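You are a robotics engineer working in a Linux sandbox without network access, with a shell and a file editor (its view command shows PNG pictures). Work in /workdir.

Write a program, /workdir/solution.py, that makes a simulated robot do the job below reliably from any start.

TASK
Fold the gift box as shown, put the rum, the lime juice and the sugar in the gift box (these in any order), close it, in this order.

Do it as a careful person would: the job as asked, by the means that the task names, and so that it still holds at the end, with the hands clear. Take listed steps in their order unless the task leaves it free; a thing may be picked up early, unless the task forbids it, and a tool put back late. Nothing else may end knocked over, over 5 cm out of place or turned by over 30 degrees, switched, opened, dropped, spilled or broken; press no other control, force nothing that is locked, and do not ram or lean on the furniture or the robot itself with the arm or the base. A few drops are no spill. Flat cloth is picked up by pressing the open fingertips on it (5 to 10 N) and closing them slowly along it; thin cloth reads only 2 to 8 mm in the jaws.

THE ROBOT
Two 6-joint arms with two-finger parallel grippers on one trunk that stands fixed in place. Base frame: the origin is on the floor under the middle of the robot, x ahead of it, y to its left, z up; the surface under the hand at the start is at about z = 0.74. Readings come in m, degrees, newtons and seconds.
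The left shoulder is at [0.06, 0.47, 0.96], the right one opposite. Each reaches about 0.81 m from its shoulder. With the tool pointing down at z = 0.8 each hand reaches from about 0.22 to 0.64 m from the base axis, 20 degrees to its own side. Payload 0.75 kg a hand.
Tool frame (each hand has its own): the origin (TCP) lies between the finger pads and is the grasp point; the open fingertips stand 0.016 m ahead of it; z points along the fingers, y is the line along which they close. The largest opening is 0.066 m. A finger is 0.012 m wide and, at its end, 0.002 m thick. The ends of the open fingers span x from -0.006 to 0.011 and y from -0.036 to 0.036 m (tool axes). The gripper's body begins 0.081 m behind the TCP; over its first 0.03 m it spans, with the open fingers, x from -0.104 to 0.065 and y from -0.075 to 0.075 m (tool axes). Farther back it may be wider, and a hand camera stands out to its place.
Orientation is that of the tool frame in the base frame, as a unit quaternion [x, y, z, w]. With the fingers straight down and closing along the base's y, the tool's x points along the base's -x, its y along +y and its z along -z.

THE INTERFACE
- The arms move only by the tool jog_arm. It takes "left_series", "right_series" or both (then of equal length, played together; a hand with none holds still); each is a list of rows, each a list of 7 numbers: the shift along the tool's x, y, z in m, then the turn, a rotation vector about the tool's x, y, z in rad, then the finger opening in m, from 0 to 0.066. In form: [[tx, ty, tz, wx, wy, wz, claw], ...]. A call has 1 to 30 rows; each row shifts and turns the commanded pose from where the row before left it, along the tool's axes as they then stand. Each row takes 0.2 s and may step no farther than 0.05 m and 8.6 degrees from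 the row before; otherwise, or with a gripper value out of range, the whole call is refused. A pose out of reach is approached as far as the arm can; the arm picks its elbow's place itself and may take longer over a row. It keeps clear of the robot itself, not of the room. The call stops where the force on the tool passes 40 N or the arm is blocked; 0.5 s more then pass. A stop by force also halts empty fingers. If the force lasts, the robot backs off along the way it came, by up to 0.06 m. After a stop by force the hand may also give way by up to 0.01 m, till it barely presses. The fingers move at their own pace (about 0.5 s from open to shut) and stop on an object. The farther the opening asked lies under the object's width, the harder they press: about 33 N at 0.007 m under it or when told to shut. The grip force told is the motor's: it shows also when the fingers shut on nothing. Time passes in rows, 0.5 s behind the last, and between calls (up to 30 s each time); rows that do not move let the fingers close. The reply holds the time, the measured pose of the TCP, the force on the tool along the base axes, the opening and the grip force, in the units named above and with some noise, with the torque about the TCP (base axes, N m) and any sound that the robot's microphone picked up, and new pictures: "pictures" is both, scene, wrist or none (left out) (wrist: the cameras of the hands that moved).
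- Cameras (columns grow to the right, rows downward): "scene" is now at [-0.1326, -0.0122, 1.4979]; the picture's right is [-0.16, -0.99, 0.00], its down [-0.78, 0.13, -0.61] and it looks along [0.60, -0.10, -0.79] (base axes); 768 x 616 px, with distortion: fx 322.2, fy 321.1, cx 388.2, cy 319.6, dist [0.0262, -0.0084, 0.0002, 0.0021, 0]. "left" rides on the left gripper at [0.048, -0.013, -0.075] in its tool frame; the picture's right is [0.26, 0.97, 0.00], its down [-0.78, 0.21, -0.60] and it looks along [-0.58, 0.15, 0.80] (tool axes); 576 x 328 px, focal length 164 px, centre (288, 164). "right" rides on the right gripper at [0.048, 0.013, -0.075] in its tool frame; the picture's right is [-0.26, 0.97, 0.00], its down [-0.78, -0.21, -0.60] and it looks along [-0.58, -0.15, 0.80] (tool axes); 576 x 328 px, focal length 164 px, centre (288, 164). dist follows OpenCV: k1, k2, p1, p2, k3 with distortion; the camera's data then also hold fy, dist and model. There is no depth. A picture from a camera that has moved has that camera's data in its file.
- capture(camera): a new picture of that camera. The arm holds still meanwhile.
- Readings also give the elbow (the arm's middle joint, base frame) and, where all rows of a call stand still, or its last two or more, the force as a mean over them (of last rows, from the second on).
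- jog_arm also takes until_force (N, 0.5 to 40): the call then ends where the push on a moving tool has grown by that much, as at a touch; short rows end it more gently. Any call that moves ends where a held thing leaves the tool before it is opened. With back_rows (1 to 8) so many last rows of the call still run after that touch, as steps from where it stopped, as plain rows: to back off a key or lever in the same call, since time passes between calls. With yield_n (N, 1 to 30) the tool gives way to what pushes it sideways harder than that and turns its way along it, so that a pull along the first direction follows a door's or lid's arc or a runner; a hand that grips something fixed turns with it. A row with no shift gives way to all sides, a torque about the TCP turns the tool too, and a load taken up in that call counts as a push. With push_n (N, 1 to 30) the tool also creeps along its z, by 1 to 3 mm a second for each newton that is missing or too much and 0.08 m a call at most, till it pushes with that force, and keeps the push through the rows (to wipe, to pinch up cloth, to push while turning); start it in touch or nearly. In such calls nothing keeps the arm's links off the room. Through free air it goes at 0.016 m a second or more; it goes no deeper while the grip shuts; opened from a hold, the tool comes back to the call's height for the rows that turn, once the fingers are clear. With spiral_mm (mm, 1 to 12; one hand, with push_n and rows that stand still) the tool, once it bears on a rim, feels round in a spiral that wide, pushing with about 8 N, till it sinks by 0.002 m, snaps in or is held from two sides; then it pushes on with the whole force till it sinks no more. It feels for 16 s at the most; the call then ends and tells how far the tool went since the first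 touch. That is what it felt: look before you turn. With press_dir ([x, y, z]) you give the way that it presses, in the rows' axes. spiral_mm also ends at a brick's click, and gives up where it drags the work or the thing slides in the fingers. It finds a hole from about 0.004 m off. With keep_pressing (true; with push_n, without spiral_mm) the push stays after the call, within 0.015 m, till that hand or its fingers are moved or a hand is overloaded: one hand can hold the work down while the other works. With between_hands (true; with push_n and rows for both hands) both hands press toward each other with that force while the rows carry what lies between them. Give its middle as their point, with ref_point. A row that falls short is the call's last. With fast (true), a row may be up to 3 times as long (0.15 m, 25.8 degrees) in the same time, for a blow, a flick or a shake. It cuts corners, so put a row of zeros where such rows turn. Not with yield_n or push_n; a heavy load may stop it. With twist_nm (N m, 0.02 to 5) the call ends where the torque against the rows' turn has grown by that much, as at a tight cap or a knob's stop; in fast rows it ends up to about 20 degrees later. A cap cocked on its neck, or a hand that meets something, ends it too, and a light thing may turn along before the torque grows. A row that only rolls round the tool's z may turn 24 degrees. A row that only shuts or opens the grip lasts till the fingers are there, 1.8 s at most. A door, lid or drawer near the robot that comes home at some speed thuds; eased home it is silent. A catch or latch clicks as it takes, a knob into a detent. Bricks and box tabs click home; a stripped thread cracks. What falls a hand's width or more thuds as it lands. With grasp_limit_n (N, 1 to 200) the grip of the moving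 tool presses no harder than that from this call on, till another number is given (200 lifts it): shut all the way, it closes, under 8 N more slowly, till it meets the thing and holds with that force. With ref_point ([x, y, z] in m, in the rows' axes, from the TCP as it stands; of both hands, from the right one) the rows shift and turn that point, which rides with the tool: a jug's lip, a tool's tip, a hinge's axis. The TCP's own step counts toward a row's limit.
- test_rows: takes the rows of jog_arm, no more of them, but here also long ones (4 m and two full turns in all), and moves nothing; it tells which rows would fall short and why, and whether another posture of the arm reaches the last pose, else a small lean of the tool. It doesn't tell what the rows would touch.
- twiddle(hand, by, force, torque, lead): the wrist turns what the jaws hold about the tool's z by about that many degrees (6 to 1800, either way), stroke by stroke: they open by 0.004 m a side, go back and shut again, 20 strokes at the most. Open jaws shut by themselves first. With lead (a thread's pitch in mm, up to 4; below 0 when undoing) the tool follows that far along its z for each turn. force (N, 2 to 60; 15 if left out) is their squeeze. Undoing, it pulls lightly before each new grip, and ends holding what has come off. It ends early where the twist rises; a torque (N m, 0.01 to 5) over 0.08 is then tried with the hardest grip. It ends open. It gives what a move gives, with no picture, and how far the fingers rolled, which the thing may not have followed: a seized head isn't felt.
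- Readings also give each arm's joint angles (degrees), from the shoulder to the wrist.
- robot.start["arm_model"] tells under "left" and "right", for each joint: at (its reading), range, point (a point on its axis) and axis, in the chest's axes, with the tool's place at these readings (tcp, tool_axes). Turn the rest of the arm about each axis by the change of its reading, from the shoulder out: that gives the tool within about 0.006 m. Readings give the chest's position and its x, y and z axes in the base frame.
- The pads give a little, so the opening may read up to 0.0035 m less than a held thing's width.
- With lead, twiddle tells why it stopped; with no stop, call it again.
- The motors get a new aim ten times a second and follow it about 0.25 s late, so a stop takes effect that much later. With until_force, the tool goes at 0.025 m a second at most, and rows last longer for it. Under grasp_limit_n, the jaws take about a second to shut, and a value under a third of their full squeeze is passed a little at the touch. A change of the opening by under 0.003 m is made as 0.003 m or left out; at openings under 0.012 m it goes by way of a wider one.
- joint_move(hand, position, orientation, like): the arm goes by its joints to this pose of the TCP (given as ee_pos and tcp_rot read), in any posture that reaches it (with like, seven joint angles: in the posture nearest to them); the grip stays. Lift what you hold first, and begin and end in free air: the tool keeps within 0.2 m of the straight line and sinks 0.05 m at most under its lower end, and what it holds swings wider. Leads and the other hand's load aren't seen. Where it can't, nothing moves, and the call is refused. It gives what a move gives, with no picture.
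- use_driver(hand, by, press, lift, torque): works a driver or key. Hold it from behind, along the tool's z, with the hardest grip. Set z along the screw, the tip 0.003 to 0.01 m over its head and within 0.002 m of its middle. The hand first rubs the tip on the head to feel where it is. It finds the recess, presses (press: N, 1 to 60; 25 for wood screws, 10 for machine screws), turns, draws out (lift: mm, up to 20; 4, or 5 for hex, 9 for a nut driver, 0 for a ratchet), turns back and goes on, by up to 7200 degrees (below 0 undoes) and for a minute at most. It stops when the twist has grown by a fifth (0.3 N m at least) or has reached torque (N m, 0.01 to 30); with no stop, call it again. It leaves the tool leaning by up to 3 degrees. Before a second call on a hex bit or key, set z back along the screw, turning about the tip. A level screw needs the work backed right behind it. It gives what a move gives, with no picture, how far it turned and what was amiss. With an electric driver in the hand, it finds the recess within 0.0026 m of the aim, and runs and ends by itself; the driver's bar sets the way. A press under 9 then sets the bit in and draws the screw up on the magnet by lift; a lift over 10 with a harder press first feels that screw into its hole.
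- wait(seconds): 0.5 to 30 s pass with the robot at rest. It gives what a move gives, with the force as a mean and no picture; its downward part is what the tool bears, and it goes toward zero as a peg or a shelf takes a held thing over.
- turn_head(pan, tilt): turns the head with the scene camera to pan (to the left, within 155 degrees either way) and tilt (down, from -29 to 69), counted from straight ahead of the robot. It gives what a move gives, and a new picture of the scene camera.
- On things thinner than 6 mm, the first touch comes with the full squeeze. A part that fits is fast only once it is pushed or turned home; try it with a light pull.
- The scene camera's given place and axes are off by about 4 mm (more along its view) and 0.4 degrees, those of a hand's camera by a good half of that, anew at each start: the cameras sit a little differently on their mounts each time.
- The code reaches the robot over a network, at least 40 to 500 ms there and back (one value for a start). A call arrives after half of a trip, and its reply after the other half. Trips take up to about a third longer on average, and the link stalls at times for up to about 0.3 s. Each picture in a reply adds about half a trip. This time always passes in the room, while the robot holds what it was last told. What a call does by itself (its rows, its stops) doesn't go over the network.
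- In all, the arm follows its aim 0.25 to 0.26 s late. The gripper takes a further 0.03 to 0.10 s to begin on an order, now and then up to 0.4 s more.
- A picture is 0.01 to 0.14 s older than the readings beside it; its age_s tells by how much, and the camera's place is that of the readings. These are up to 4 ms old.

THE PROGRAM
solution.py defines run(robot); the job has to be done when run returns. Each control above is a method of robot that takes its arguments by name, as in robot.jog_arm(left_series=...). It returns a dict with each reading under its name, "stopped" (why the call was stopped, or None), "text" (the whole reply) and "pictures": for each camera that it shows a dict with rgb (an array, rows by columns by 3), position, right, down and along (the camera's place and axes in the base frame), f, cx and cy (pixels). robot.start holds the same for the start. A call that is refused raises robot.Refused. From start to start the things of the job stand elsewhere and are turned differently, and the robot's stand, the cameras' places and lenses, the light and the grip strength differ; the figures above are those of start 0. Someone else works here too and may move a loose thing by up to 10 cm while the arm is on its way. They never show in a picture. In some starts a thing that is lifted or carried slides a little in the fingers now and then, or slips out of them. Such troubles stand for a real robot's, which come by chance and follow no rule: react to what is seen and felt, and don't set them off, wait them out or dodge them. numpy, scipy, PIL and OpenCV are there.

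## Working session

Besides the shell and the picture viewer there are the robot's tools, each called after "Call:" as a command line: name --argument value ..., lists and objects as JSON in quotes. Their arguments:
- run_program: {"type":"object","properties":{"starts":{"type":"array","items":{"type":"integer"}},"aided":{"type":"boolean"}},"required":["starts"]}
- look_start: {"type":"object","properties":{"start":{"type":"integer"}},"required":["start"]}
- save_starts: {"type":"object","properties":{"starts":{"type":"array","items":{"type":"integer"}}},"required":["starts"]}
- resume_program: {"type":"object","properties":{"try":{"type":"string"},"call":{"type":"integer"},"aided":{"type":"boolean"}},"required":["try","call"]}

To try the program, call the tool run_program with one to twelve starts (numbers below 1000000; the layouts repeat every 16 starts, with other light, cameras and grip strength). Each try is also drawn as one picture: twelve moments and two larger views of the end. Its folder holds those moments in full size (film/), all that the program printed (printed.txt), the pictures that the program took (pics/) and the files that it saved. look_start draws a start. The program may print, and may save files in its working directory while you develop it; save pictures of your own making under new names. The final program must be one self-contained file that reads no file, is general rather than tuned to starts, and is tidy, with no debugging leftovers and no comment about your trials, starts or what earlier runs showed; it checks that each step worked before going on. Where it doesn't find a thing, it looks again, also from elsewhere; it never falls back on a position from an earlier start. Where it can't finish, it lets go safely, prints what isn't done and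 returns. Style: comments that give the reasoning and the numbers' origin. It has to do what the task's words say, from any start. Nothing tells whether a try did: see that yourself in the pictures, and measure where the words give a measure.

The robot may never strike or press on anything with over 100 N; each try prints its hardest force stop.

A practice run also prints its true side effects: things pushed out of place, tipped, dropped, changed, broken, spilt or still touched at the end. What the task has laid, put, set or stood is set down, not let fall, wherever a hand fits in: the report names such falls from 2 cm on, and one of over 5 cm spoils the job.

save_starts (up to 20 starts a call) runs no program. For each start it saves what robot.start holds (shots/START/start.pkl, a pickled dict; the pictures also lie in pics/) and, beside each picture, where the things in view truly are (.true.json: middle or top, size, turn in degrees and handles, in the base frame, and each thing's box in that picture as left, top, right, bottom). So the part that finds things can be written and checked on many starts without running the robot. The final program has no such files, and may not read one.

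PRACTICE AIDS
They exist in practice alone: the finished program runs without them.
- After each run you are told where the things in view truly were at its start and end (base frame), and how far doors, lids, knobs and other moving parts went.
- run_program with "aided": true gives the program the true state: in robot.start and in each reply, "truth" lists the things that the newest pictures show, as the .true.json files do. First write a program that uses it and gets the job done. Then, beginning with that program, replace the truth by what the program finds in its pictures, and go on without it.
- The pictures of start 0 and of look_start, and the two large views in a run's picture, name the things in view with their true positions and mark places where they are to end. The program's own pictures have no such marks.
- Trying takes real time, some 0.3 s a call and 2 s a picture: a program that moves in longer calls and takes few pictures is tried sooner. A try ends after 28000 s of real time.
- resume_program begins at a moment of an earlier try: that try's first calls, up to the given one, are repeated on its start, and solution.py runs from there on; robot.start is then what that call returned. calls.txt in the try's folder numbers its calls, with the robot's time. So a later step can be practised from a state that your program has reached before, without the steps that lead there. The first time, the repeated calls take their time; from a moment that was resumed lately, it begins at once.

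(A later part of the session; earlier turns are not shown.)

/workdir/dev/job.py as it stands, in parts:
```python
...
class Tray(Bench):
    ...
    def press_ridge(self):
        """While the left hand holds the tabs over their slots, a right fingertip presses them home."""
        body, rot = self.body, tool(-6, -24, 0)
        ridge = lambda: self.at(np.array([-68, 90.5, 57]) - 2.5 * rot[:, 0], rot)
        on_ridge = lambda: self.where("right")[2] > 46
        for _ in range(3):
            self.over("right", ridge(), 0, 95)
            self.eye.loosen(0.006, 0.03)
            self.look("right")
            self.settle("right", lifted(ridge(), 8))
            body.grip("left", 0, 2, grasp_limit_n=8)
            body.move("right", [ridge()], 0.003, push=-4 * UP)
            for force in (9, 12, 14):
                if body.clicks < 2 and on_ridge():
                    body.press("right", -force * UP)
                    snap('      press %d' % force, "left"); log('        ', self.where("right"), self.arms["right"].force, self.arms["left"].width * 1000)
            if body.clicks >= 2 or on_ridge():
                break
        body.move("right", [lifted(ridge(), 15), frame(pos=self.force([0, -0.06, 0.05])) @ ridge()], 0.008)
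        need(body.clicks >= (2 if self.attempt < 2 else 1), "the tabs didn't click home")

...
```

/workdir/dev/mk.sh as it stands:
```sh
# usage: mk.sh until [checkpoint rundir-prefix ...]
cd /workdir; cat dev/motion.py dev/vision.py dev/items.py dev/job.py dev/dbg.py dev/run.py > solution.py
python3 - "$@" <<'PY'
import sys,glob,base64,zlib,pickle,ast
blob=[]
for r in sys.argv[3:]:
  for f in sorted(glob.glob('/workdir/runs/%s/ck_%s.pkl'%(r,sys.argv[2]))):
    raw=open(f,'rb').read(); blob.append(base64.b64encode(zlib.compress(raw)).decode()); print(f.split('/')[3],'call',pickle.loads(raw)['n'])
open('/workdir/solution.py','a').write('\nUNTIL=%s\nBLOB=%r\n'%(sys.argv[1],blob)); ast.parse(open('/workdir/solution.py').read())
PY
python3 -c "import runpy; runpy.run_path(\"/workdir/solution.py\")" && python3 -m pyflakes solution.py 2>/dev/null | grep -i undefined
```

```bash
cd /workdir; sed -i 's/np.array(\[-68, 90.5, 57\])/np.array([-68, 93.5, 57])/' dev/job.py; sh dev/mk.sh 22; echo "TRIES=4" >> solution.py; cat dev/items.py
```

```text
def strip(half, v0, v1):
    return mirrored([(half, v0), (half, v1)])


class Item:
    """A thing that lies flat. Its axes: x across, y along it toward the cap; all sizes in mm.

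    parts are convex outlines, marks are (outline, value) on the top; feature maps colours to about 1 on the thing."""

    def __init__(self, name, size, parts, marks, feature, scores, place):
        self.name, self.parts, self.marks, self.feature = name, parts, marks, feature
        self.width, self.length, self.height = size
        self.least, self.sure = scores
        self.place = frame(turn([0, 0, np.radians(place[2])]), [place[0] / 1000, place[1] / 1000, BOARD])
        self.corners = np.array([(x / 1000, y / 1000, 0) for outline in parts for x, y in outline])

    def templates(self, yaw, slant, cell):
        """(Expected feature, where it counts) for the outline and for the marks, in the plane of the top, where
        the foot shows shifted by slant (m)."""
        half = int((self.length / 2 + 35) / 1000 / cell)

        def drawn(outlines, shifts):
            image = np.zeros((8 * half + 4,) * 2, np.float32)
            for outline in outlines:
                points = np.array(outline) / 1000 @ turn([0, 0, yaw])[:2, :2].T
                corners = np.vstack([points + s for s in shifts])[:, ::-1] / cell * 4 + 4 * half + 1.5
                cv2.fillConvexPoly(image, cv2.convexHull(np.round(corners).astype(np.int32)), 1)
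            return cv2.GaussianBlur(cv2.resize(image, (2 * half + 1,) * 2, interpolation=cv2.INTER_AREA), (0, 0), 0.0013 / cell)

        disc = lambda r: cv2.getStructuringElement(cv2.MORPH_ELLIPSE, (2 * round(r / cell) + 1,) * 2)
        whole, marks = drawn(self.parts, [0, slant]), drawn(self.marks, [0])
        pairs = [(whole, cv2.dilate(whole, disc(0.012)) * (1 - cv2.dilate(marks, disc(0.002))))]
        return pairs + [(1 - marks, cv2.erode(drawn(self.parts[:1], [0]), disc(0.002)))] * bool(self.marks)

    def match(self, view, camera, middle, reach, cell, yaws, floor):
        """Correlates the plan view round a place with the thing's looks: the best score and turn for each cell, and the cells."""
        top = floor + self.height / 1000
        steps = [np.arange(-round(r / cell), round(r / cell) + 1) * cell for r in np.add(reach, self.length / 2000 + 0.035)]
        grid = np.stack(np.meshgrid(*steps, indexing="ij"), -1) + middle
        points = apply(inverse(camera), np.dstack([grid, np.full(grid.shape[:2], top)]))
        pixels = view.pixels(points)
        seen = view.inside(pixels) & (points[..., 2] > 0.02)
        rgb = view.colours(pixels)
        usual = np.median(rgb[seen], 0) if seen.any() else np.ones(3)
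        # The robot's parts are dark and wider than a label's stripe.
        dark = (rgb.max(2) < 0.45 * usual.max()) & (np.ptp(rgb, axis=2) < 25)
        seen &= cv2.morphologyEx(dark.astype(np.uint8), cv2.MORPH_OPEN, np.ones((round(0.012 / cell),) * 2)) == 0
        image, seen = (self.feature(rgb + 4, usual + 4) * seen).astype(np.float32), seen.astype(np.float32)
        slant = (camera[:2, 3] - middle) * (top - floor) / (camera[2, 3] - floor)
        total = lambda a, kernel: cv2.matchTemplate(a, kernel.astype(np.float32), cv2.TM_CCORR)

        def likeness(looks, counts):
            n = total(seen, counts) + 1
            mean, expected = total(image, counts) / n, total(seen, counts * looks) / n
            spread = (total(image ** 2, counts) / n - mean ** 2).clip(0) + 0.1 ** 2
            spread *= (total(seen, counts * looks ** 2) / n - expected ** 2).clip(0.03)
            return (total(image, counts * looks) / n - mean * expected) / np.sqrt(spread) * np.minimum(1, 1.3 * n / counts.sum())

        scores = np.array([[likeness(*pair) for pair in self.templates(yaw, slant, cell)] for yaw in yaws]).clip(0)
        scores = scores.prod(1) ** (1 / scores.shape[1])
        half = (len(grid) - scores.shape[1]) // 2
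        return scores, grid[half:-half, half:-half]

    def refine(self, view, camera, pose):
        """Best score and pose near this one, or near this one turned end for end."""
        best, floor = [], pose[2, 3]
        for start in yaw_of(pose) + np.array([0, np.pi]):
            place, yaw = pose[:2, 3], start
            for reach, cell, step in ((0.016, 0.002, 5.0), (0.004, 0.001, 1.5)):
                yaws = yaw + np.radians(step) * np.arange(-3, 4)
                scores, grid = self.match(view, camera, place, (reach, reach), cell, yaws, floor)
                k, i, j = np.unravel_index(scores.argmax(), scores.shape)
                place, yaw = grid[i, j], yaws[k]
            best.append((float(scores.max()), frame(turn([0, 0, yaw]), [*place, floor])))
        return max(best, key=lambda found: found[0])

    def find(self, view, camera, middle, reach, floor=TABLE):
        """Best score and pose within reach (x, y) of a place."""
        yaws = np.radians(np.arange(0, 360, 15))
        scores, grid = self.match(view, camera, np.array(middle), reach, CELL, yaws, floor)
        peaks, found = scores.max(0), []
        for _ in range(3):
            cell = np.unravel_index(peaks.argmax(), peaks.shape)
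            found.append(self.refine(view, camera, frame(turn([0, 0, yaws[scores[(..., *cell)].argmax()]]), [*grid[cell], floor])))
            peaks[np.linalg.norm(grid - grid[cell], axis=2) < 0.04] = -1
            if found[-1][0] > 0.8:
                break
        return max(found, key=lambda found: found[0])


def yaw_of(pose):
    return np.arctan2(pose[1, 0], pose[0, 0])


def whiteness(rgb, usual):
    return np.clip(np.log(rgb.min(-1) / usual.min()) / 0.4, -2, 2)


def greenness(rgb, usual):
    green = lambda c: (2 * c[..., 1] - c[..., 0] - c[..., 2]) / c.sum(-1)
    return np.clip((green(rgb) - green(usual) - 0.05) / 0.2, 0, 1)


def blueness(rgb, usual):
    return np.clip((tint_of(usual) - tint_of(rgb) - 0.06) / 0.15, 0, 1)


RUM = Item("rum", (52, 125, 22), [mirrored([(26, -62.5), (26, 25), (10, 43)]), strip(9, 43, 62.5)],
           [strip(20, 11.5, 17.5), strip(20, -56.5, -50.5)], whiteness, (0.48, 0.56), (43, 14, 180))
LIME = Item("lime juice", (44, 105, 20), [mirrored([(22, -52.5), (22, 17), (9, 33)]), strip(9, 33, 52.5)],
            [strip(16, -43, 1)], greenness, (0.41, 0.5), (-46, 22, 168))
SUGAR = Item("sugar", (50, 70, 22), [strip(25, -35, 35)], [], blueness, (0.45, 0.66), (-9, -54, 180))
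ITEMS = (SUGAR, LIME, RUM)
```

Call:
run_program --starts '[112,113,115,116,117,118]' --aided true

```text
start 112: the program ran to its end; ended at 1474 s after 743 calls; force stops 0; side effects: none; picture: runs/107_start112/film.png
truly, at the start (base frame, m): gift box middle [0.375, -0.069, 0.741], turned -167.0 degrees; rum middle [0.313, 0.324, 0.751], turned 140.0 degrees; gift box inside top [0.375, -0.071, 0.743], turned -167.0 degrees; lime juice middle [0.274, -0.44, 0.75], turned -178.0 degrees; sugar middle [0.512, -0.509, 0.751], turned -35.0 degrees; gift box right lid wing middle [0.324, -0.332, 0.741], turned to 0.0 degrees (shut 90.0, open 0.0); gift box lid middle [0.429, -0.305, 0.741], turned to 0.0 degrees (shut 90.0, open 0.0); gift box lid flap middle [0.454, -0.415, 0.741], turned to 0.0 degrees (shut 90.0, open 0.0); gift box right front ear middle [0.232, 0.023, 0.741], turned to -0.0 degrees (shut 90.0, open 0.0); gift box front wall middle [0.347, 0.051, 0.741], turned to -0.0 degrees (shut 90.0, open 0.0); gift box wall top middle [0.34, 0.08, 0.741], turned to -0.0 degrees (shut 90.0, open 0.0); gift box inner wall middle [0.334, 0.108, 0.741], turned to -0.0 degrees (shut 90.0, open 0.0); gift box right side middle [0.259, -0.096, 0.741], turned to 0.0 degrees (shut 90.0, open 0.0); gift box right back ear middle [0.287, -0.215, 0.741], turned to 0.0 degrees (shut 90.0, open 0.0); gift box left lid wing middle [0.535, -0.284, 0.741], turned to 0.0 degrees (shut 90.0, open 0.0); gift box back wall middle [0.402, -0.19, 0.741], turned to -0.0 degrees (shut 90.0, open 0.0)
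truly, at the end (base frame, m): gift box inside top [0.361, 0.072, 0.743], turned -180.0 degrees; gift box wall top middle [0.361, 0.167, 0.795], turned to 81.7 degrees (shut 90.0, open 0.0); gift box front wall middle [0.361, 0.17, 0.768], turned to 89.5 degrees (shut 90.0, open 0.0); gift box inner wall middle [0.361, 0.163, 0.769], turned to 97.4 degrees (shut 90.0, open 0.0); gift box lid flap middle [0.361, 0.159, 0.766], turned to 86.0 degrees (shut 90.0, open 0.0); gift box lid middle [0.361, 0.067, 0.791], turned to 93.9 degrees (shut 90.0, open 0.0); gift box right side middle [0.27, 0.073, 0.768], turned to 90.5 degrees (shut 90.0, open 0.0); gift box right lid wing middle [0.276, 0.069, 0.77], turned to 94.5 degrees (shut 90.0, open 0.0); gift box left side middle [0.453, 0.074, 0.768], turned to 89.6 degrees (shut 90.0, open 0.0)
truly, parts that move: gift box right lid wing turns from 90 (shut) to 0 (open) degrees: 0 at the start, 0 to 164 on the way, 94.5 at the end; gift box lid turns from 90 (shut) to 0 (open) degrees: 0 at the start, -2.7 to 93.9 on the way, 93.9 at the end; gift box lid flap turns from 90 (shut) to 0 (open) degrees: 0 at the start, -10.6 to 147.1 on the way, 86 at the end; gift box right front ear turns from 90 (shut) to 0 (open) degrees: -0 at the start, -78.8 to 161.9 on the way, 89.6 at the end; gift box front wall turns from 90 (shut) to 0 (open) degrees: -0 at the start, -0.1 to 90.5 on the way, 89.5 at the end; gift box wall top turns from 90 (shut) to 0 (open) degrees: -0 at the start, -0 to 97.4 on the way, 81.7 at the end; gift box inner wall turns from 90 (shut) to 0 (open) degrees: -0 at the start, -0 to 109.6 on the way, 97.4 at the end; gift box right side turns from 90 (shut) to 0 (open) degrees: 0 at the start, 0 to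 161.4 on the way, 90.5 at the end

start 113: the program ran to its end; ended at 1453 s after 753 calls; force stops 0; side effects: none; picture: runs/107_start113/film.png
truly, at the start (base frame, m): gift box middle [0.311, 0.087, 0.741], turned -170.0 degrees; rum middle [0.401, 0.343, 0.751], turned 69.0 degrees; gift box inside top [0.311, 0.086, 0.743], turned -170.0 degrees; lime juice middle [0.532, -0.341, 0.75], turned 23.0 degrees; sugar middle [0.294, -0.395, 0.751], turned 91.0 degrees; gift box lid middle [0.355, -0.15, 0.741], turned to 0.0 degrees (shut 90.0, open 0.0); gift box right lid wing middle [0.249, -0.173, 0.741], turned to 0.0 degrees (shut 90.0, open 0.0); gift box lid flap middle [0.376, -0.262, 0.741], turned to 0.0 degrees (shut 90.0, open 0.0); gift box right side middle [0.195, 0.066, 0.741], turned to 0.0 degrees (shut 90.0, open 0.0); gift box back wall middle [0.333, -0.034, 0.741], turned to -0.0 degrees (shut 90.0, open 0.0); gift box right back ear middle [0.217, -0.055, 0.741], turned to 0.0 degrees (shut 90.0, open 0.0); gift box left lid wing middle [0.462, -0.134, 0.741], turned to 0.0 degrees (shut 90.0, open 0.0); gift box front wall middle [0.288, 0.208, 0.741], turned to -0.0 degrees (shut 90.0, open 0.0); gift box left side middle [0.427, 0.109, 0.741], turned to 0.0 degrees (shut 90.0, open 0.0); gift box right front ear middle [0.173, 0.186, 0.741], turned to -0.0 degrees (shut 90.0, open 0.0); gift box wall top middle [0.283, 0.238, 0.741], turned to -0.0 degrees (shut 90.0, open 0.0)
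truly, at the end (base frame, m): gift box inside top [0.363, 0.069, 0.743], turned -179.0 degrees; gift box wall top middle [0.362, 0.165, 0.795], turned to 81.7 degrees (shut 90.0, open 0.0); gift box front wall middle [0.361, 0.168, 0.768], turned to 89.5 degrees (shut 90.0, open 0.0); gift box inner wall middle [0.362, 0.161, 0.769], turned to 97.4 degrees (shut 90.0, open 0.0); gift box lid flap middle [0.362, 0.157, 0.766], turned to 86.5 degrees (shut 90.0, open 0.0); gift box lid middle [0.363, 0.065, 0.791], turned to 93.5 degrees (shut 90.0, open 0.0); gift box right side middle [0.271, 0.07, 0.768], turned to 90.5 degrees (shut 90.0, open 0.0); gift box right lid wing middle [0.278, 0.066, 0.77], turned to 95.2 degrees (shut 90.0, open 0.0); gift box left side middle [0.454, 0.072, 0.768], turned to 89.8 degrees (shut 90.0, open 0.0)
truly, parts that move: gift box lid turns from 90 (shut) to 0 (open) degrees: 0 at the start, -2.9 to 93.5 on the way, 93.5 at the end; gift box right lid wing turns from 90 (shut) to 0 (open) degrees: 0 at the start, 0 to 165 on the way, 95.2 at the end; gift box lid flap turns from 90 (shut) to 0 (open) degrees: 0 at the start, -13.5 to 149.1 on the way, 86.5 at the end; gift box right side turns from 90 (shut) to 0 (open) degrees: 0 at the start, 0 to 161.7 on the way, 90.5 at the end; gift box back wall turns from 90 (shut) to 0 (open) degrees: -0 at the start, -3 to 91 on the way, 88.6 at the end; gift box right back ear turns from 90 (shut) to 0 (open) degrees: 0 at the start, -78.9 to 172 on the way, 99.1 at the end; gift box left lid wing turns from 90 (shut) to 0 (open) degrees: 0 at the start, -0.4 to 165.2 on the way, 95.4 at the end; gift box front wall turns from 90 (shut) to 0 (open) degrees: -0 at the start, -0.1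 to 90.5 on the way, 89.5 at the end

start 115: the program ran to its end; ended at 1541 s after 765 calls; force stops 0; side effects: none; picture: runs/107_start115/film.png
truly, at the start (base frame, m): gift box middle [0.406, 0.18, 0.741], turned -170.0 degrees; rum middle [0.437, 0.473, 0.751], turned 61.0 degrees; gift box inside top [0.406, 0.178, 0.743], turned -170.0 degrees; lime juice middle [0.546, -0.368, 0.75], turned 36.0 degrees; sugar middle [0.319, -0.218, 0.751], turned -130.0 degrees; gift box front wall middle [0.384, 0.301, 0.741], turned to -0.0 degrees (shut 90.0, open 0.0); gift box wall top middle [0.379, 0.331, 0.741], turned to -0.0 degrees (shut 90.0, open 0.0); gift box inner wall middle [0.374, 0.36, 0.741], turned to -0.0 degrees (shut 90.0, open 0.0); gift box left front ear middle [0.501, 0.321, 0.741], turned to -0.0 degrees (shut 90.0, open 0.0); gift box right lid wing middle [0.343, -0.08, 0.741], turned to 0.0 degrees (shut 90.0, open 0.0); gift box lid middle [0.448, -0.058, 0.741], turned to 0.0 degrees (shut 90.0, open 0.0); gift box right back ear middle [0.311, 0.039, 0.741], turned to 0.0 degrees (shut 90.0, open 0.0); gift box left side middle [0.522, 0.201, 0.741], turned to 0.0 degrees (shut 90.0, open 0.0); gift box back wall middle [0.428, 0.059, 0.741], turned to -0.0 degrees (shut 90.0, open 0.0); gift box right front ear middle [0.268, 0.28, 0.741], turned to -0.0 degrees (shut 90.0, open 0.0); gift box lid flap middle [0.468, -0.169, 0.741], turned to 0.0 degrees (shut 90.0, open 0.0)
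truly, at the end (base frame, m): gift box inside top [0.362, 0.071, 0.743], turned -179.0 degrees; gift box wall top middle [0.36, 0.167, 0.795], turned to 83.4 degrees (shut 90.0, open 0.0); gift box front wall middle [0.36, 0.17, 0.768], turned to 89.5 degrees (shut 90.0, open 0.0); gift box inner wall middle [0.36, 0.163, 0.769], turned to 95.8 degrees (shut 90.0, open 0.0); gift box lid flap middle [0.36, 0.159, 0.769], turned to 87.2 degrees (shut 90.0, open 0.0); gift box lid middle [0.362, 0.067, 0.793], turned to 92.7 degrees (shut 90.0, open 0.0); gift box right side middle [0.271, 0.071, 0.768], turned to 90.6 degrees (shut 90.0, open 0.0); gift box right lid wing middle [0.277, 0.068, 0.772], turned to 94.6 degrees (shut 90.0, open 0.0); gift box left side middle [0.454, 0.075, 0.768], turned to 89.7 degrees (shut 90.0, open 0.0)
truly, parts that move: gift box front wall turns from 90 (shut) to 0 (open) degrees: -0 at the start, -0.1 to 90.5 on the way, 89.5 at the end; gift box wall top turns from 90 (shut) to 0 (open) degrees: -0 at the start, -0 to 97.5 on the way, 83.4 at the end; gift box inner wall turns from 90 (shut) to 0 (open) degrees: -0 at the start, -0 to 110 on the way, 95.8 at the end; gift box left front ear turns from 90 (shut) to 0 (open) degrees: -0 at the start, -75.6 to 162.9 on the way, 89.9 at the end; gift box right lid wing turns from 90 (shut) to 0 (open) degrees: 0 at the start, -0.3 to 163.5 on the way, 94.6 at the end; gift box lid turns from 90 (shut) to 0 (open) degrees: 0 at the start, -3 to 92.7 on the way, 92.7 at the end; gift box right back ear turns from 90 (shut) to 0 (open) degrees: 0 at the start, -77.8 to 172 on the way, 96.3 at the end; gift box left side turns from 90 (shut) to 0 (open) degrees: 0 at the start, 0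 to 160.3 on the way, 89.7 at the end

start 116: the program ran to its end; ended at 1630 s after 845 calls; force stops 0; side effects: none; picture: runs/107_start116/film.png
truly, at the start (base frame, m): gift box middle [0.354, 0.116, 0.741], turned -160.0 degrees; rum middle [0.667, 0.346, 0.751], turned 132.0 degrees; gift box inside top [0.354, 0.115, 0.743], turned -160.0 degrees; lime juice middle [0.549, -0.358, 0.75], turned 116.0 degrees; sugar middle [0.424, -0.319, 0.751], turned -66.0 degrees; gift box right lid wing middle [0.336, -0.151, 0.741], turned to 0.0 degrees (shut 90.0, open 0.0); gift box lid flap middle [0.474, -0.217, 0.741], turned to 0.0 degrees (shut 90.0, open 0.0); gift box lid middle [0.436, -0.111, 0.741], turned to 0.0 degrees (shut 90.0, open 0.0); gift box right side middle [0.242, 0.076, 0.741], turned to 0.0 degrees (shut 90.0, open 0.0); gift box back wall middle [0.396, 0.0, 0.741], turned to -0.0 degrees (shut 90.0, open 0.0); gift box front wall middle [0.312, 0.232, 0.741], turned to -0.0 degrees (shut 90.0, open 0.0); gift box left side middle [0.465, 0.157, 0.741], turned to 0.0 degrees (shut 90.0, open 0.0); gift box right back ear middle [0.284, -0.039, 0.741], turned to 0.0 degrees (shut 90.0, open 0.0); gift box wall top middle [0.301, 0.26, 0.741], turned to -0.0 degrees (shut 90.0, open 0.0); gift box right front ear middle [0.201, 0.191, 0.741], turned to -0.0 degrees (shut 90.0, open 0.0); gift box left back ear middle [0.506, 0.041, 0.741], turned to 0.0 degrees (shut 90.0, open 0.0)
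truly, at the end (base frame, m): gift box inside top [0.364, 0.074, 0.743], turned -179.0 degrees; gift box wall top middle [0.363, 0.169, 0.795], turned to 82.0 degrees (shut 90.0, open 0.0); gift box front wall middle [0.363, 0.172, 0.768], turned to 89.5 degrees (shut 90.0, open 0.0); gift box inner wall middle [0.363, 0.165, 0.769], turned to 97.1 degrees (shut 90.0, open 0.0); gift box lid flap middle [0.363, 0.161, 0.766], turned to 86.6 degrees (shut 90.0, open 0.0); gift box lid middle [0.364, 0.069, 0.791], turned to 93.4 degrees (shut 90.0, open 0.0); gift box right side middle [0.273, 0.074, 0.768], turned to 90.5 degrees (shut 90.0, open 0.0); gift box right lid wing middle [0.279, 0.071, 0.77], turned to 94.8 degrees (shut 90.0, open 0.0); gift box left side middle [0.456, 0.077, 0.768], turned to 89.8 degrees (shut 90.0, open 0.0)
truly, parts that move: gift box right lid wing turns from 90 (shut) to 0 (open) degrees: 0 at the start, 0 to 164.3 on the way, 94.8 at the end; gift box lid flap turns from 90 (shut) to 0 (open) degrees: 0 at the start, -14.1 to 147.9 on the way, 86.6 at the end; gift box lid turns from 90 (shut) to 0 (open) degrees: 0 at the start, -3.4 to 93.4 on the way, 93.4 at the end; gift box right side turns from 90 (shut) to 0 (open) degrees: 0 at the start, 0 to 161.1 on the way, 90.5 at the end; gift box back wall turns from 90 (shut) to 0 (open) degrees: -0 at the start, -3.1 to 91.2 on the way, 88.7 at the end; gift box front wall turns from 90 (shut) to 0 (open) degrees: -0 at the start, -0.1 to 90.5 on the way, 89.5 at the end; gift box left side turns from 90 (shut) to 0 (open) degrees: 0 at the start, 0 to 161 on the way, 89.8 at the end; gift box right back ear turns from 90 (shut) to 0 (open) degrees: 0 at the start, -78.4 to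 172 on the way, 96.5 at the end

start 117: the program ran to its end; ended at 1631 s after 845 calls; force stops 0; side effects: none; picture: runs/107_start117/film.png
truly, at the start (base frame, m): gift box middle [0.308, 0.027, 0.741], turned 162.0 degrees; rum middle [0.582, 0.317, 0.751], turned -109.0 degrees; gift box inside top [0.308, 0.026, 0.743], turned 162.0 degrees; lime juice middle [0.564, -0.332, 0.75], turned -9.0 degrees; sugar middle [0.34, -0.358, 0.751], turned -97.0 degrees; gift box left lid wing middle [0.333, -0.239, 0.741], turned to 0.0 degrees (shut 90.0, open 0.0); gift box left back ear middle [0.382, -0.126, 0.741], turned to 0.0 degrees (shut 90.0, open 0.0); gift box front wall middle [0.347, 0.144, 0.741], turned to -0.0 degrees (shut 90.0, open 0.0); gift box wall top middle [0.357, 0.172, 0.741], turned to -0.0 degrees (shut 90.0, open 0.0); gift box inner wall middle [0.366, 0.2, 0.741], turned to -0.0 degrees (shut 90.0, open 0.0); gift box left front ear middle [0.459, 0.106, 0.741], turned to -0.0 degrees (shut 90.0, open 0.0); gift box right front ear middle [0.235, 0.181, 0.741], turned to -0.0 degrees (shut 90.0, open 0.0); gift box left side middle [0.42, -0.01, 0.741], turned to 0.0 degrees (shut 90.0, open 0.0); gift box lid middle [0.232, -0.202, 0.741], turned to 0.0 degrees (shut 90.0, open 0.0); gift box right side middle [0.196, 0.064, 0.741], turned to 0.0 degrees (shut 90.0, open 0.0); gift box lid flap middle [0.196, -0.309, 0.741], turned to 0.0 degrees (shut 90.0, open 0.0)
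truly, at the end (base frame, m): gift box inside top [0.366, 0.064, 0.743], turned -180.0 degrees; gift box wall top middle [0.365, 0.16, 0.795], turned to 81.7 degrees (shut 90.0, open 0.0); gift box front wall middle [0.365, 0.163, 0.768], turned to 89.5 degrees (shut 90.0, open 0.0); gift box inner wall middle [0.365, 0.156, 0.769], turned to 97.5 degrees (shut 90.0, open 0.0); gift box lid flap middle [0.365, 0.152, 0.769], turned to 87.5 degrees (shut 90.0, open 0.0); gift box lid middle [0.366, 0.06, 0.793], turned to 92.5 degrees (shut 90.0, open 0.0); gift box right lid wing middle [0.281, 0.062, 0.772], turned to 96.0 degrees (shut 90.0, open 0.0); gift box right side middle [0.275, 0.066, 0.768], turned to 91.4 degrees (shut 90.0, open 0.0); gift box left side middle [0.457, 0.066, 0.768], turned to 89.8 degrees (shut 90.0, open 0.0)
truly, parts that move: gift box left lid wing turns from 90 (shut) to 0 (open) degrees: 0 at the start, -0.1 to 163.3 on the way, 94.2 at the end; gift box left back ear turns from 90 (shut) to 0 (open) degrees: 0 at the start, -77.3 to 172 on the way, 99 at the end; gift box front wall turns from 90 (shut) to 0 (open) degrees: -0 at the start, -0.1 to 90.5 on the way, 89.5 at the end; gift box wall top turns from 90 (shut) to 0 (open) degrees: -0 at the start, -0 to 97.5 on the way, 81.7 at the end; gift box inner wall turns from 90 (shut) to 0 (open) degrees: -0 at the start, -0 to 110.7 on the way, 97.5 at the end; gift box left front ear turns from 90 (shut) to 0 (open) degrees: -0 at the start, -77.3 to 162.6 on the way, 89.6 at the end; gift box right front ear turns from 90 (shut) to 0 (open) degrees: -0 at the start, -78.8 to 161.2 on the way, 89.6 at the end; gift box left side turns from 90 (shut) to 0 (open) degrees: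 0 at the start, 0 to 160.8 on the way, 89.8 at the end
fold the front wall: the tabs didn't click home
put in the sugar: stopped in row 3 (right hand): the held thing left the tool; the commanded pose is now the m

start 118: the program ran to its end; ended at 1748 s after 762 calls; force stops 0; side effects: none; picture: runs/107_start118/film.png
truly, at the start (base frame, m): gift box middle [0.31, -0.081, 0.741], turned 162.0 degrees; rum middle [0.446, 0.311, 0.751], turned 176.0 degrees; gift box inside top [0.31, -0.082, 0.743], turned 162.0 degrees; lime juice middle [0.476, -0.393, 0.75], turned -163.0 degrees; sugar middle [0.368, -0.46, 0.751], turned -113.0 degrees; gift box left lid wing middle [0.339, -0.347, 0.741], turned to 0.0 degrees (shut 90.0, open 0.0); gift box front wall middle [0.348, 0.037, 0.741], turned to -0.0 degrees (shut 90.0, open 0.0); gift box wall top middle [0.357, 0.065, 0.741], turned to -0.0 degrees (shut 90.0, open 0.0); gift box right front ear middle [0.235, 0.072, 0.741], turned to -0.0 degrees (shut 90.0, open 0.0); gift box right side middle [0.198, -0.045, 0.741], turned to 0.0 degrees (shut 90.0, open 0.0); gift box inner wall middle [0.366, 0.093, 0.741], turned to -0.0 degrees (shut 90.0, open 0.0); gift box left back ear middle [0.385, -0.233, 0.741], turned to 0.0 degrees (shut 90.0, open 0.0); gift box left front ear middle [0.46, 0.0, 0.741], turned to -0.0 degrees (shut 90.0, open 0.0); gift box lid middle [0.237, -0.31, 0.741], turned to 0.0 degrees (shut 90.0, open 0.0); gift box left side middle [0.423, -0.117, 0.741], turned to 0.0 degrees (shut 90.0, open 0.0); gift box lid flap middle [0.202, -0.418, 0.741], turned to 0.0 degrees (shut 90.0, open 0.0)
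truly, at the end (base frame, m): gift box inside top [0.37, 0.072, 0.743], turned -179.0 degrees; gift box wall top middle [0.369, 0.168, 0.795], turned to 82.5 degrees (shut 90.0, open 0.0); gift box front wall middle [0.369, 0.171, 0.768], turned to 89.5 degrees (shut 90.0, open 0.0); gift box inner wall middle [0.369, 0.164, 0.769], turned to 96.7 degrees (shut 90.0, open 0.0); gift box lid flap middle [0.369, 0.16, 0.771], turned to 88.1 degrees (shut 90.0, open 0.0); gift box lid middle [0.37, 0.068, 0.794], turned to 91.8 degrees (shut 90.0, open 0.0); gift box right lid wing middle [0.286, 0.07, 0.773], turned to 96.3 degrees (shut 90.0, open 0.0); gift box right side middle [0.279, 0.073, 0.768], turned to 89.8 degrees (shut 90.0, open 0.0); gift box left side middle [0.462, 0.075, 0.768], turned to 89.8 degrees (shut 90.0, open 0.0); gift box back wall middle [0.372, -0.023, 0.768], turned to 88.7 degrees (shut 90.0, open 0.0)
truly, parts that move: gift box left lid wing turns from 90 (shut) to 0 (open) degrees: 0 at the start, 0 to 165.5 on the way, 96.7 at the end; gift box front wall turns from 90 (shut) to 0 (open) degrees: -0 at the start, -0.1 to 90.5 on the way, 89.5 at the end; gift box wall top turns from 90 (shut) to 0 (open) degrees: -0 at the start, -0 to 97.6 on the way, 82.5 at the end; gift box right front ear turns from 90 (shut) to 0 (open) degrees: -0 at the start, -78.9 to 161.8 on the way, 89.6 at the end; gift box right side turns from 90 (shut) to 0 (open) degrees: 0 at the start, 0 to 161.4 on the way, 89.8 at the end; gift box inner wall turns from 90 (shut) to 0 (open) degrees: -0 at the start, -0 to 110.5 on the way, 96.7 at the end; gift box left back ear turns from 90 (shut) to 0 (open) degrees: 0 at the start, -76.9 to 172 on the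 way, 99.5 at the end; gift box left front ear turns from 90 (shut) to 0 (open) degrees: -0 at the start, -76.9 to 164 on the way, 89.6 at the end
```

```bash
cd /workdir; wc dev/motion.py dev/vision.py dev/items.py dev/job.py dev/main.py; cat dev/final.sh; cat dev/mk.sh; cat dev/main.py; cat dev/motion.py
```

```text
  283  1388 12236 dev/motion.py
  363  2496 18666 dev/vision.py
  115   821  6417 dev/items.py
  960  6146 51429 dev/job.py
   10    35   290 dev/main.py
 1731 10886 89038 total
cd /workdir; cat dev/motion.py dev/vision.py dev/items.py dev/job.py dev/main.py | grep -v -E '^\s*(log|snap|note)\(' > solution.py
python3 -c "import runpy; runpy.run_path('/workdir/solution.py')" && python3 -m pyflakes solution.py; grep -n -E '\b(log|snap|note)\(' solution.py | grep -v np.log; wc solution.py
# usage: mk.sh until [checkpoint rundir-prefix ...]
cd /workdir; cat dev/motion.py dev/vision.py dev/items.py dev/job.py dev/dbg.py dev/run.py > solution.py
python3 - "$@" <<'PY'
import sys,glob,base64,zlib,pickle,ast
blob=[]
for r in sys.argv[3:]:
  for f in sorted(glob.glob('/workdir/runs/%s/ck_%s.pkl'%(r,sys.argv[2]))):
    raw=open(f,'rb').read(); blob.append(base64.b64encode(zlib.compress(raw)).decode()); print(f.split('/')[3],'call',pickle.loads(raw)['n'])
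open('/workdir/solution.py','a').write('\nUNTIL=%s\nBLOB=%r\n'%(sys.argv[1],blob)); ast.parse(open('/workdir/solution.py').read())
PY
python3 -c "import runpy; runpy.run_path(\"/workdir/solution.py\")" && python3 -m pyflakes solution.py 2>/dev/null | grep -i undefined


def run(robot):
    job = Job(robot)
    steps = job.steps()
    for i, (name, action) in enumerate(steps):
        if not job.do(name, action):
            print("Not done:", ", ".join(name for name, _ in steps[i:]))
            return
    print("The box is folded, filled and closed.")
import re
from functools import partial
from itertools import product

import numpy as np
import cv2
from scipy.spatial.transform import Rotation

HANDS = ("left", "right")
TABLE = 0.74
TIP = 0.016
OPEN = 0.066


def turn(vec):
    """Rotation matrix of a rotation vector."""
    return cv2.Rodrigues(np.asarray(vec, float))[0]


def turn_between(a, b):
    """Rotation vector (outer axes) that takes orientation a to orientation b."""
    return Rotation.from_matrix(b @ a.T).as_rotvec()


def unit(v):
    v = np.asarray(v, float)
    return v / np.linalg.norm(v)


def frame(rot=np.eye(3), pos=(0, 0, 0)):
    m = np.eye(4)
    m[:3, :3], m[:3, 3] = rot, pos
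    return m


def inverse(m):
    return frame(m[:3, :3].T, -m[:3, :3].T @ m[:3, 3])


def apply(m, points):
    return np.asarray(points, float) @ m[:3, :3].T + m[:3, 3]


def blend(a, b, s):
    return frame(turn(s * turn_between(a[:3, :3], b[:3, :3])) @ a[:3, :3], a[:3, 3] + s * (b[:3, 3] - a[:3, 3]))


def gap(a, b):
    return np.linalg.norm(a[:3, 3] - b[:3, 3]), np.degrees(np.linalg.norm(turn_between(a[:3, :3], b[:3, :3])))


TO_TIP = frame(pos=(0, 0, TIP))
MOVING = [0, 1, 3, 4, 5, 6]
MAX_ROLL, SPARE_ROLL = np.radians([170, 22])
STIFFNESS = np.array([155.0, 155, 155, 80, 80, 80])


class Stop(Exception):
    """A step can't go on as planned."""


class Arm:
    """Kinematics of one arm; all poses are those of the point between the fingertips."""

    def __init__(self, name, start):
        self.name = name
        model, chest = start["arm_model"][name], np.array(start["chest position"])
        self.axes = np.array([unit(model["axis"][j]) for j in MOVING])
        self.points = np.array(model["point"])[MOVING] + chest
        self.q0 = np.radians(model["at"])[MOVING]
        self.limits = np.radians(model["range"])[MOVING]
        self.limits[5] += [-SPARE_ROLL, SPARE_ROLL]
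        u, _, vt = np.linalg.svd(np.array(model["tool_axes"]).T)
        self.home = frame(u @ vt, np.array(model["tcp"]) + chest) @ TO_TIP
        self.error = np.zeros(6)
        self.friction = np.radians([[0, -0.4, 0, 0, -0.2, 0], [0.2, 1.15, 0.58, 0.25, 0.35, 0.25]]).T.copy()
        self.doubt = np.tile(np.diag(np.radians([0.5, 0.15]) ** 2), (6, 1, 1))
        self.read(start)
        self.resync()
        self.opening = float(np.clip(self.width, 0, OPEN))

    def read(self, reply):
        n = self.name
        self.reading = frame(Rotation.from_quat(reply[n + "_tcp_rot"]).as_matrix(), reply[n + "_ee_pos"]) @ TO_TIP
        self.q = self.solve(self.reading, np.radians(reply[n + "_joint angles"])[MOVING])[0]
        self.width = reply[n + "_gripper_width"]
        self.force = np.array(reply[n + "_contact_force"])

    def resync(self):
        """The robot now commands the pose that it measures."""
        self.command, self.goal = self.reading.copy(), self.q.copy()
        self.slack, self.load, self.travel = np.zeros((3, 6))
        self.push = np.zeros(3)

    @property
    def pose(self):
        return self.forward(self.q + self.error)[0]

    @property
    def aim(self):
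        return self.forward(self.goal + self.error)[0]

    def forward(self, q):
        rot, pos, axes, points = np.eye(3), np.zeros(3), [], []
        for axis, point, angle in zip(self.axes, self.points, q - self.q0):
            axes.append(rot @ axis)
            points.append(rot @ point + pos)
            step = turn(axis * angle)
            pos = pos + rot @ (point - step @ point)
            rot = rot @ step
        pose, axes, points = frame(rot, pos) @ self.home, np.array(axes), np.array(points)
        return pose, np.vstack([np.cross(axes, pose[:3, 3] - points).T, axes.T]), points

    def solve(self, pose, q, rounds=40):
        for _ in range(rounds):
            now, jac, _ = self.forward(q)
            miss = np.r_[pose[:3, 3] - now[:3, 3], cv2.Rodrigues(pose[:3, :3] @ now[:3, :3].T)[0].ravel()]
            if np.abs(miss).max() < 2e-5:
                break
            step = np.linalg.solve(jac.T @ jac + 1e-5 * np.eye(6), jac.T @ miss)
            q = np.clip(q + step * min(1, 0.3 / np.abs(step).max()), *self.limits.T)
        return q, np.abs(miss).max()

    def posture(self, pose):
        """True joint angles for a pose, with the elbow up and the wrist bent down; None if out of reach."""
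        for roll in (0, 2, -2):
            q, miss = self.solve(pose, np.array([0.7, 0.5, 1.7, 0, 0.9, roll]))
            if miss < 1e-3 and q[4] > 0 and abs(q[3]) < 2.3:
                return q
        return None

    def follow(self, poses, q):
        """True joint angles along these poses, going on from q."""
        path = []
        for pose in poses:
            q, miss = self.solve(pose, q)
            if miss > 2e-3:
                raise Stop(f"the {self.name} hand can't reach {pose[:3, 3].round(3)}")
            path.append(q)
        return path

    def lead(self, path, forces):
        """Commands that make the joints follow this path and the tips push with these forces."""
        commands = []
        for q, force in zip(path, forces):
            q = np.r_[q[:5], np.clip(q[5], -MAX_ROLL, MAX_ROLL)]
            step, load = q - self.error - self.goal, self.forward(q)[1][:3].T @ force / STIFFNESS
            self.slack = np.clip(self.slack + 12 * step + 3 * (load - self.load), -self.friction[:, 1], self.friction[:, 1])
            self.travel = np.where(step * self.travel >= 0, self.travel, 0) + step
            self.goal, self.load, self.push = q - self.error, load, force
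            commands.append(self.forward(self.goal + self.friction[:, 0] + self.slack + load)[0])
        return commands

    def learn(self, moved):
        """After a move through free air, what each joint lags is its friction plus its unbalanced weight."""
        lag = self.solve(self.command, self.q)[0] - self.q
        for j in range(6):
            self.doubt[j] += np.diag(np.radians([0.3, 0.03]) ** 2) * min(1.0, moved / 0.15)
            if abs(self.travel[j]) < np.radians(1.0) or (j in (3, 5) and abs(self.q[4]) < 0.25):
                continue
            seen = np.array([1.0, np.sign(self.travel[j])])
            gain = self.doubt[j] @ seen / (seen @ self.doubt[j] @ seen + np.radians(0.13) ** 2)
            self.friction[j] += gain * (lag[j] - seen @ self.friction[j])
            self.doubt[j] -= np.outer(gain, seen @ self.doubt[j])
        self.friction[:, 1] = np.maximum(self.friction[:, 1], np.radians(0.05))

    def rows(self, commands, gradually=False):
        rows, last = [], self.command @ inverse(TO_TIP)
        first = np.clip(self.width, 0, OPEN) if gradually else self.opening
        for command, opening in zip(commands, np.linspace(first, self.opening, len(commands) + 1)[1:]):
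            now = command @ inverse(TO_TIP)
            step = inverse(last) @ now
            rows.append([*map(float, step[:3, 3]), *map(float, Rotation.from_matrix(step[:3, :3]).as_rotvec()), float(opening)])
            last = now
        return rows


def sample(start, waypoints, step, step_deg=6.0):
    poses = []
    for end in waypoints:
        dist, angle = gap(start, end)
        n = max(1, int(np.ceil(max(dist / step, angle / step_deg) - 1e-6)))
        poses += [blend(start, end, (i + 1) / n) for i in range(n)]
        start = end
    return poses


class Body:
    def __init__(self, robot):
        self.robot = robot
        self.arms = {h: Arm(h, robot.start) for h in HANDS}
        self.clicks, self.carrying, self.last = 0, None, "left"

    def take(self, reply):
        self.clicks += str(reply.get("heard", "")).count("click")
        for arm in self.arms.values():
            arm.read(reply)
        if reply["stopped"]:
            for arm in self.arms.values():
                arm.resync()
            raise Stop(reply["stopped"])

    def play(self, hand, commands, gradually=False, **options):
        arm, other = self.arms[hand], self.arms[HANDS[hand == "left"]]
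        state, pinning, self.last = (arm.goal, arm.slack, arm.load, arm.push), other.push, hand
        while commands:
            commands = sample(arm.command, commands, 0.04, 8.0)
            rows, arm.command = arm.rows(commands[:30], gradually), commands[:30][-1]
            try:
                self.take(self.robot.jog_arm(**{hand + "_series": rows}, **options))
                commands = commands[30:]
            except Stop as stop:
                # Board that springs out from between the fingers ends a call as a dropped thing does.
                if self.carrying or "left the tool" not in str(stop):
                    raise
                row = re.search(r"row (\d+)", str(stop))
                commands = commands[min(int(row[1]) if row else 1, len(commands) - 1):] if len(commands) > 1 else []
                if pinning.any():
                    self.press(other.name, pinning, 2)
                arm.goal, arm.slack, arm.load, arm.push = state

    def move(self, hand, waypoints, step=0.02, opening=None, push=None, **options):
        """Along straight lines; push is a force (base axes) or a function of the pose that gives one."""
        arm = self.arms[hand]
        poses = sample(arm.aim, waypoints, step)
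        moved = gap(arm.aim, poses[-1])[0]
        if opening is not None:
            arm.opening = float(opening)
        forces = [np.zeros(3) if push is None else push(p) if callable(push) else np.array(push, float) for p in poses]
        self.play(hand, arm.lead(arm.follow(poses, arm.goal + arm.error), forces), **options)
        if push is None:
            arm.learn(moved)

    def trace(self, hand, poses, forces, **options):
        """One row a pose, each with the force (base axes) that the tips are to exert there."""
        arm = self.arms[hand]
        self.play(hand, arm.lead(arm.follow(poses, arm.goal + arm.error), forces), **options)

    def together(self, **paths):
        """Both hands at once; each path is that hand's poses (30 at most) and the forces to exert there."""
        series, self.last = {}, "left"
        for hand, (poses, forces) in paths.items():
            arm = self.arms[hand]
            commands = arm.lead(arm.follow(poses, arm.goal + arm.error), forces)
            series[hand + "_series"], arm.command = arm.rows(commands), commands[-1]
        self.take(self.robot.jog_arm(**series))

    def swing(self, hand, pose, opening=None):
        """Through free air by the joints, which can't run into the wrist's singular pose or a joint's end."""
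        arm = self.arms[hand]
        start, end = arm.goal + arm.error, arm.posture(pose)
        if end is None:
            raise Stop(f"the {hand} hand can't reach {pose[:3, 3].round(3)}")
        moved = gap(arm.aim, pose)[0]
        n = int(max(moved / 0.025, np.abs(end - start).max() / 0.1)) + 2
        if opening is not None:
            arm.opening = float(opening)
        ease = np.sin(np.linspace(0, np.pi / 2, n + 1)[1:])
        self.play(hand, arm.lead([start + s * (end - start) for s in ease], np.zeros((n, 3))))
        arm.learn(moved)

    def anchor(self, hand):
        """Rows are relative, and one that falls short shifts all later ones; a joint move names the pose outright."""
        arm, like = self.arms[hand], np.zeros(7)
        pose, before, like[MOVING] = arm.command @ inverse(TO_TIP), arm.q, np.degrees(arm.q)
        try:
            self.take(self.robot.joint_move(hand=hand, position=pose[:3, 3].tolist(), like=like.tolist(),
                                            orientation=Rotation.from_matrix(pose[:3, :3]).as_quat().tolist()))
        except self.robot.Refused:
            return
        arm.friction[:, 0] -= arm.q - before

    def press(self, hand, force, rows=4, **options):
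        """Lean on what the tips touch with this force (base axes), without dragging it."""
        arm = self.arms[hand]
        arm.goal, arm.load = arm.q.copy(), np.zeros(6)
        goal = arm.lead([arm.q + arm.error], [np.array(force, float)])[0]
        self.play(hand, [blend(arm.command, goal, (i + 1) / rows) for i in range(rows)], **options)

    def grip(self, hand, opening, rows=3, **options):
        arm = self.arms[hand]
        arm.opening = float(opening)
        self.play(hand, [arm.command] * rows, **options)
```

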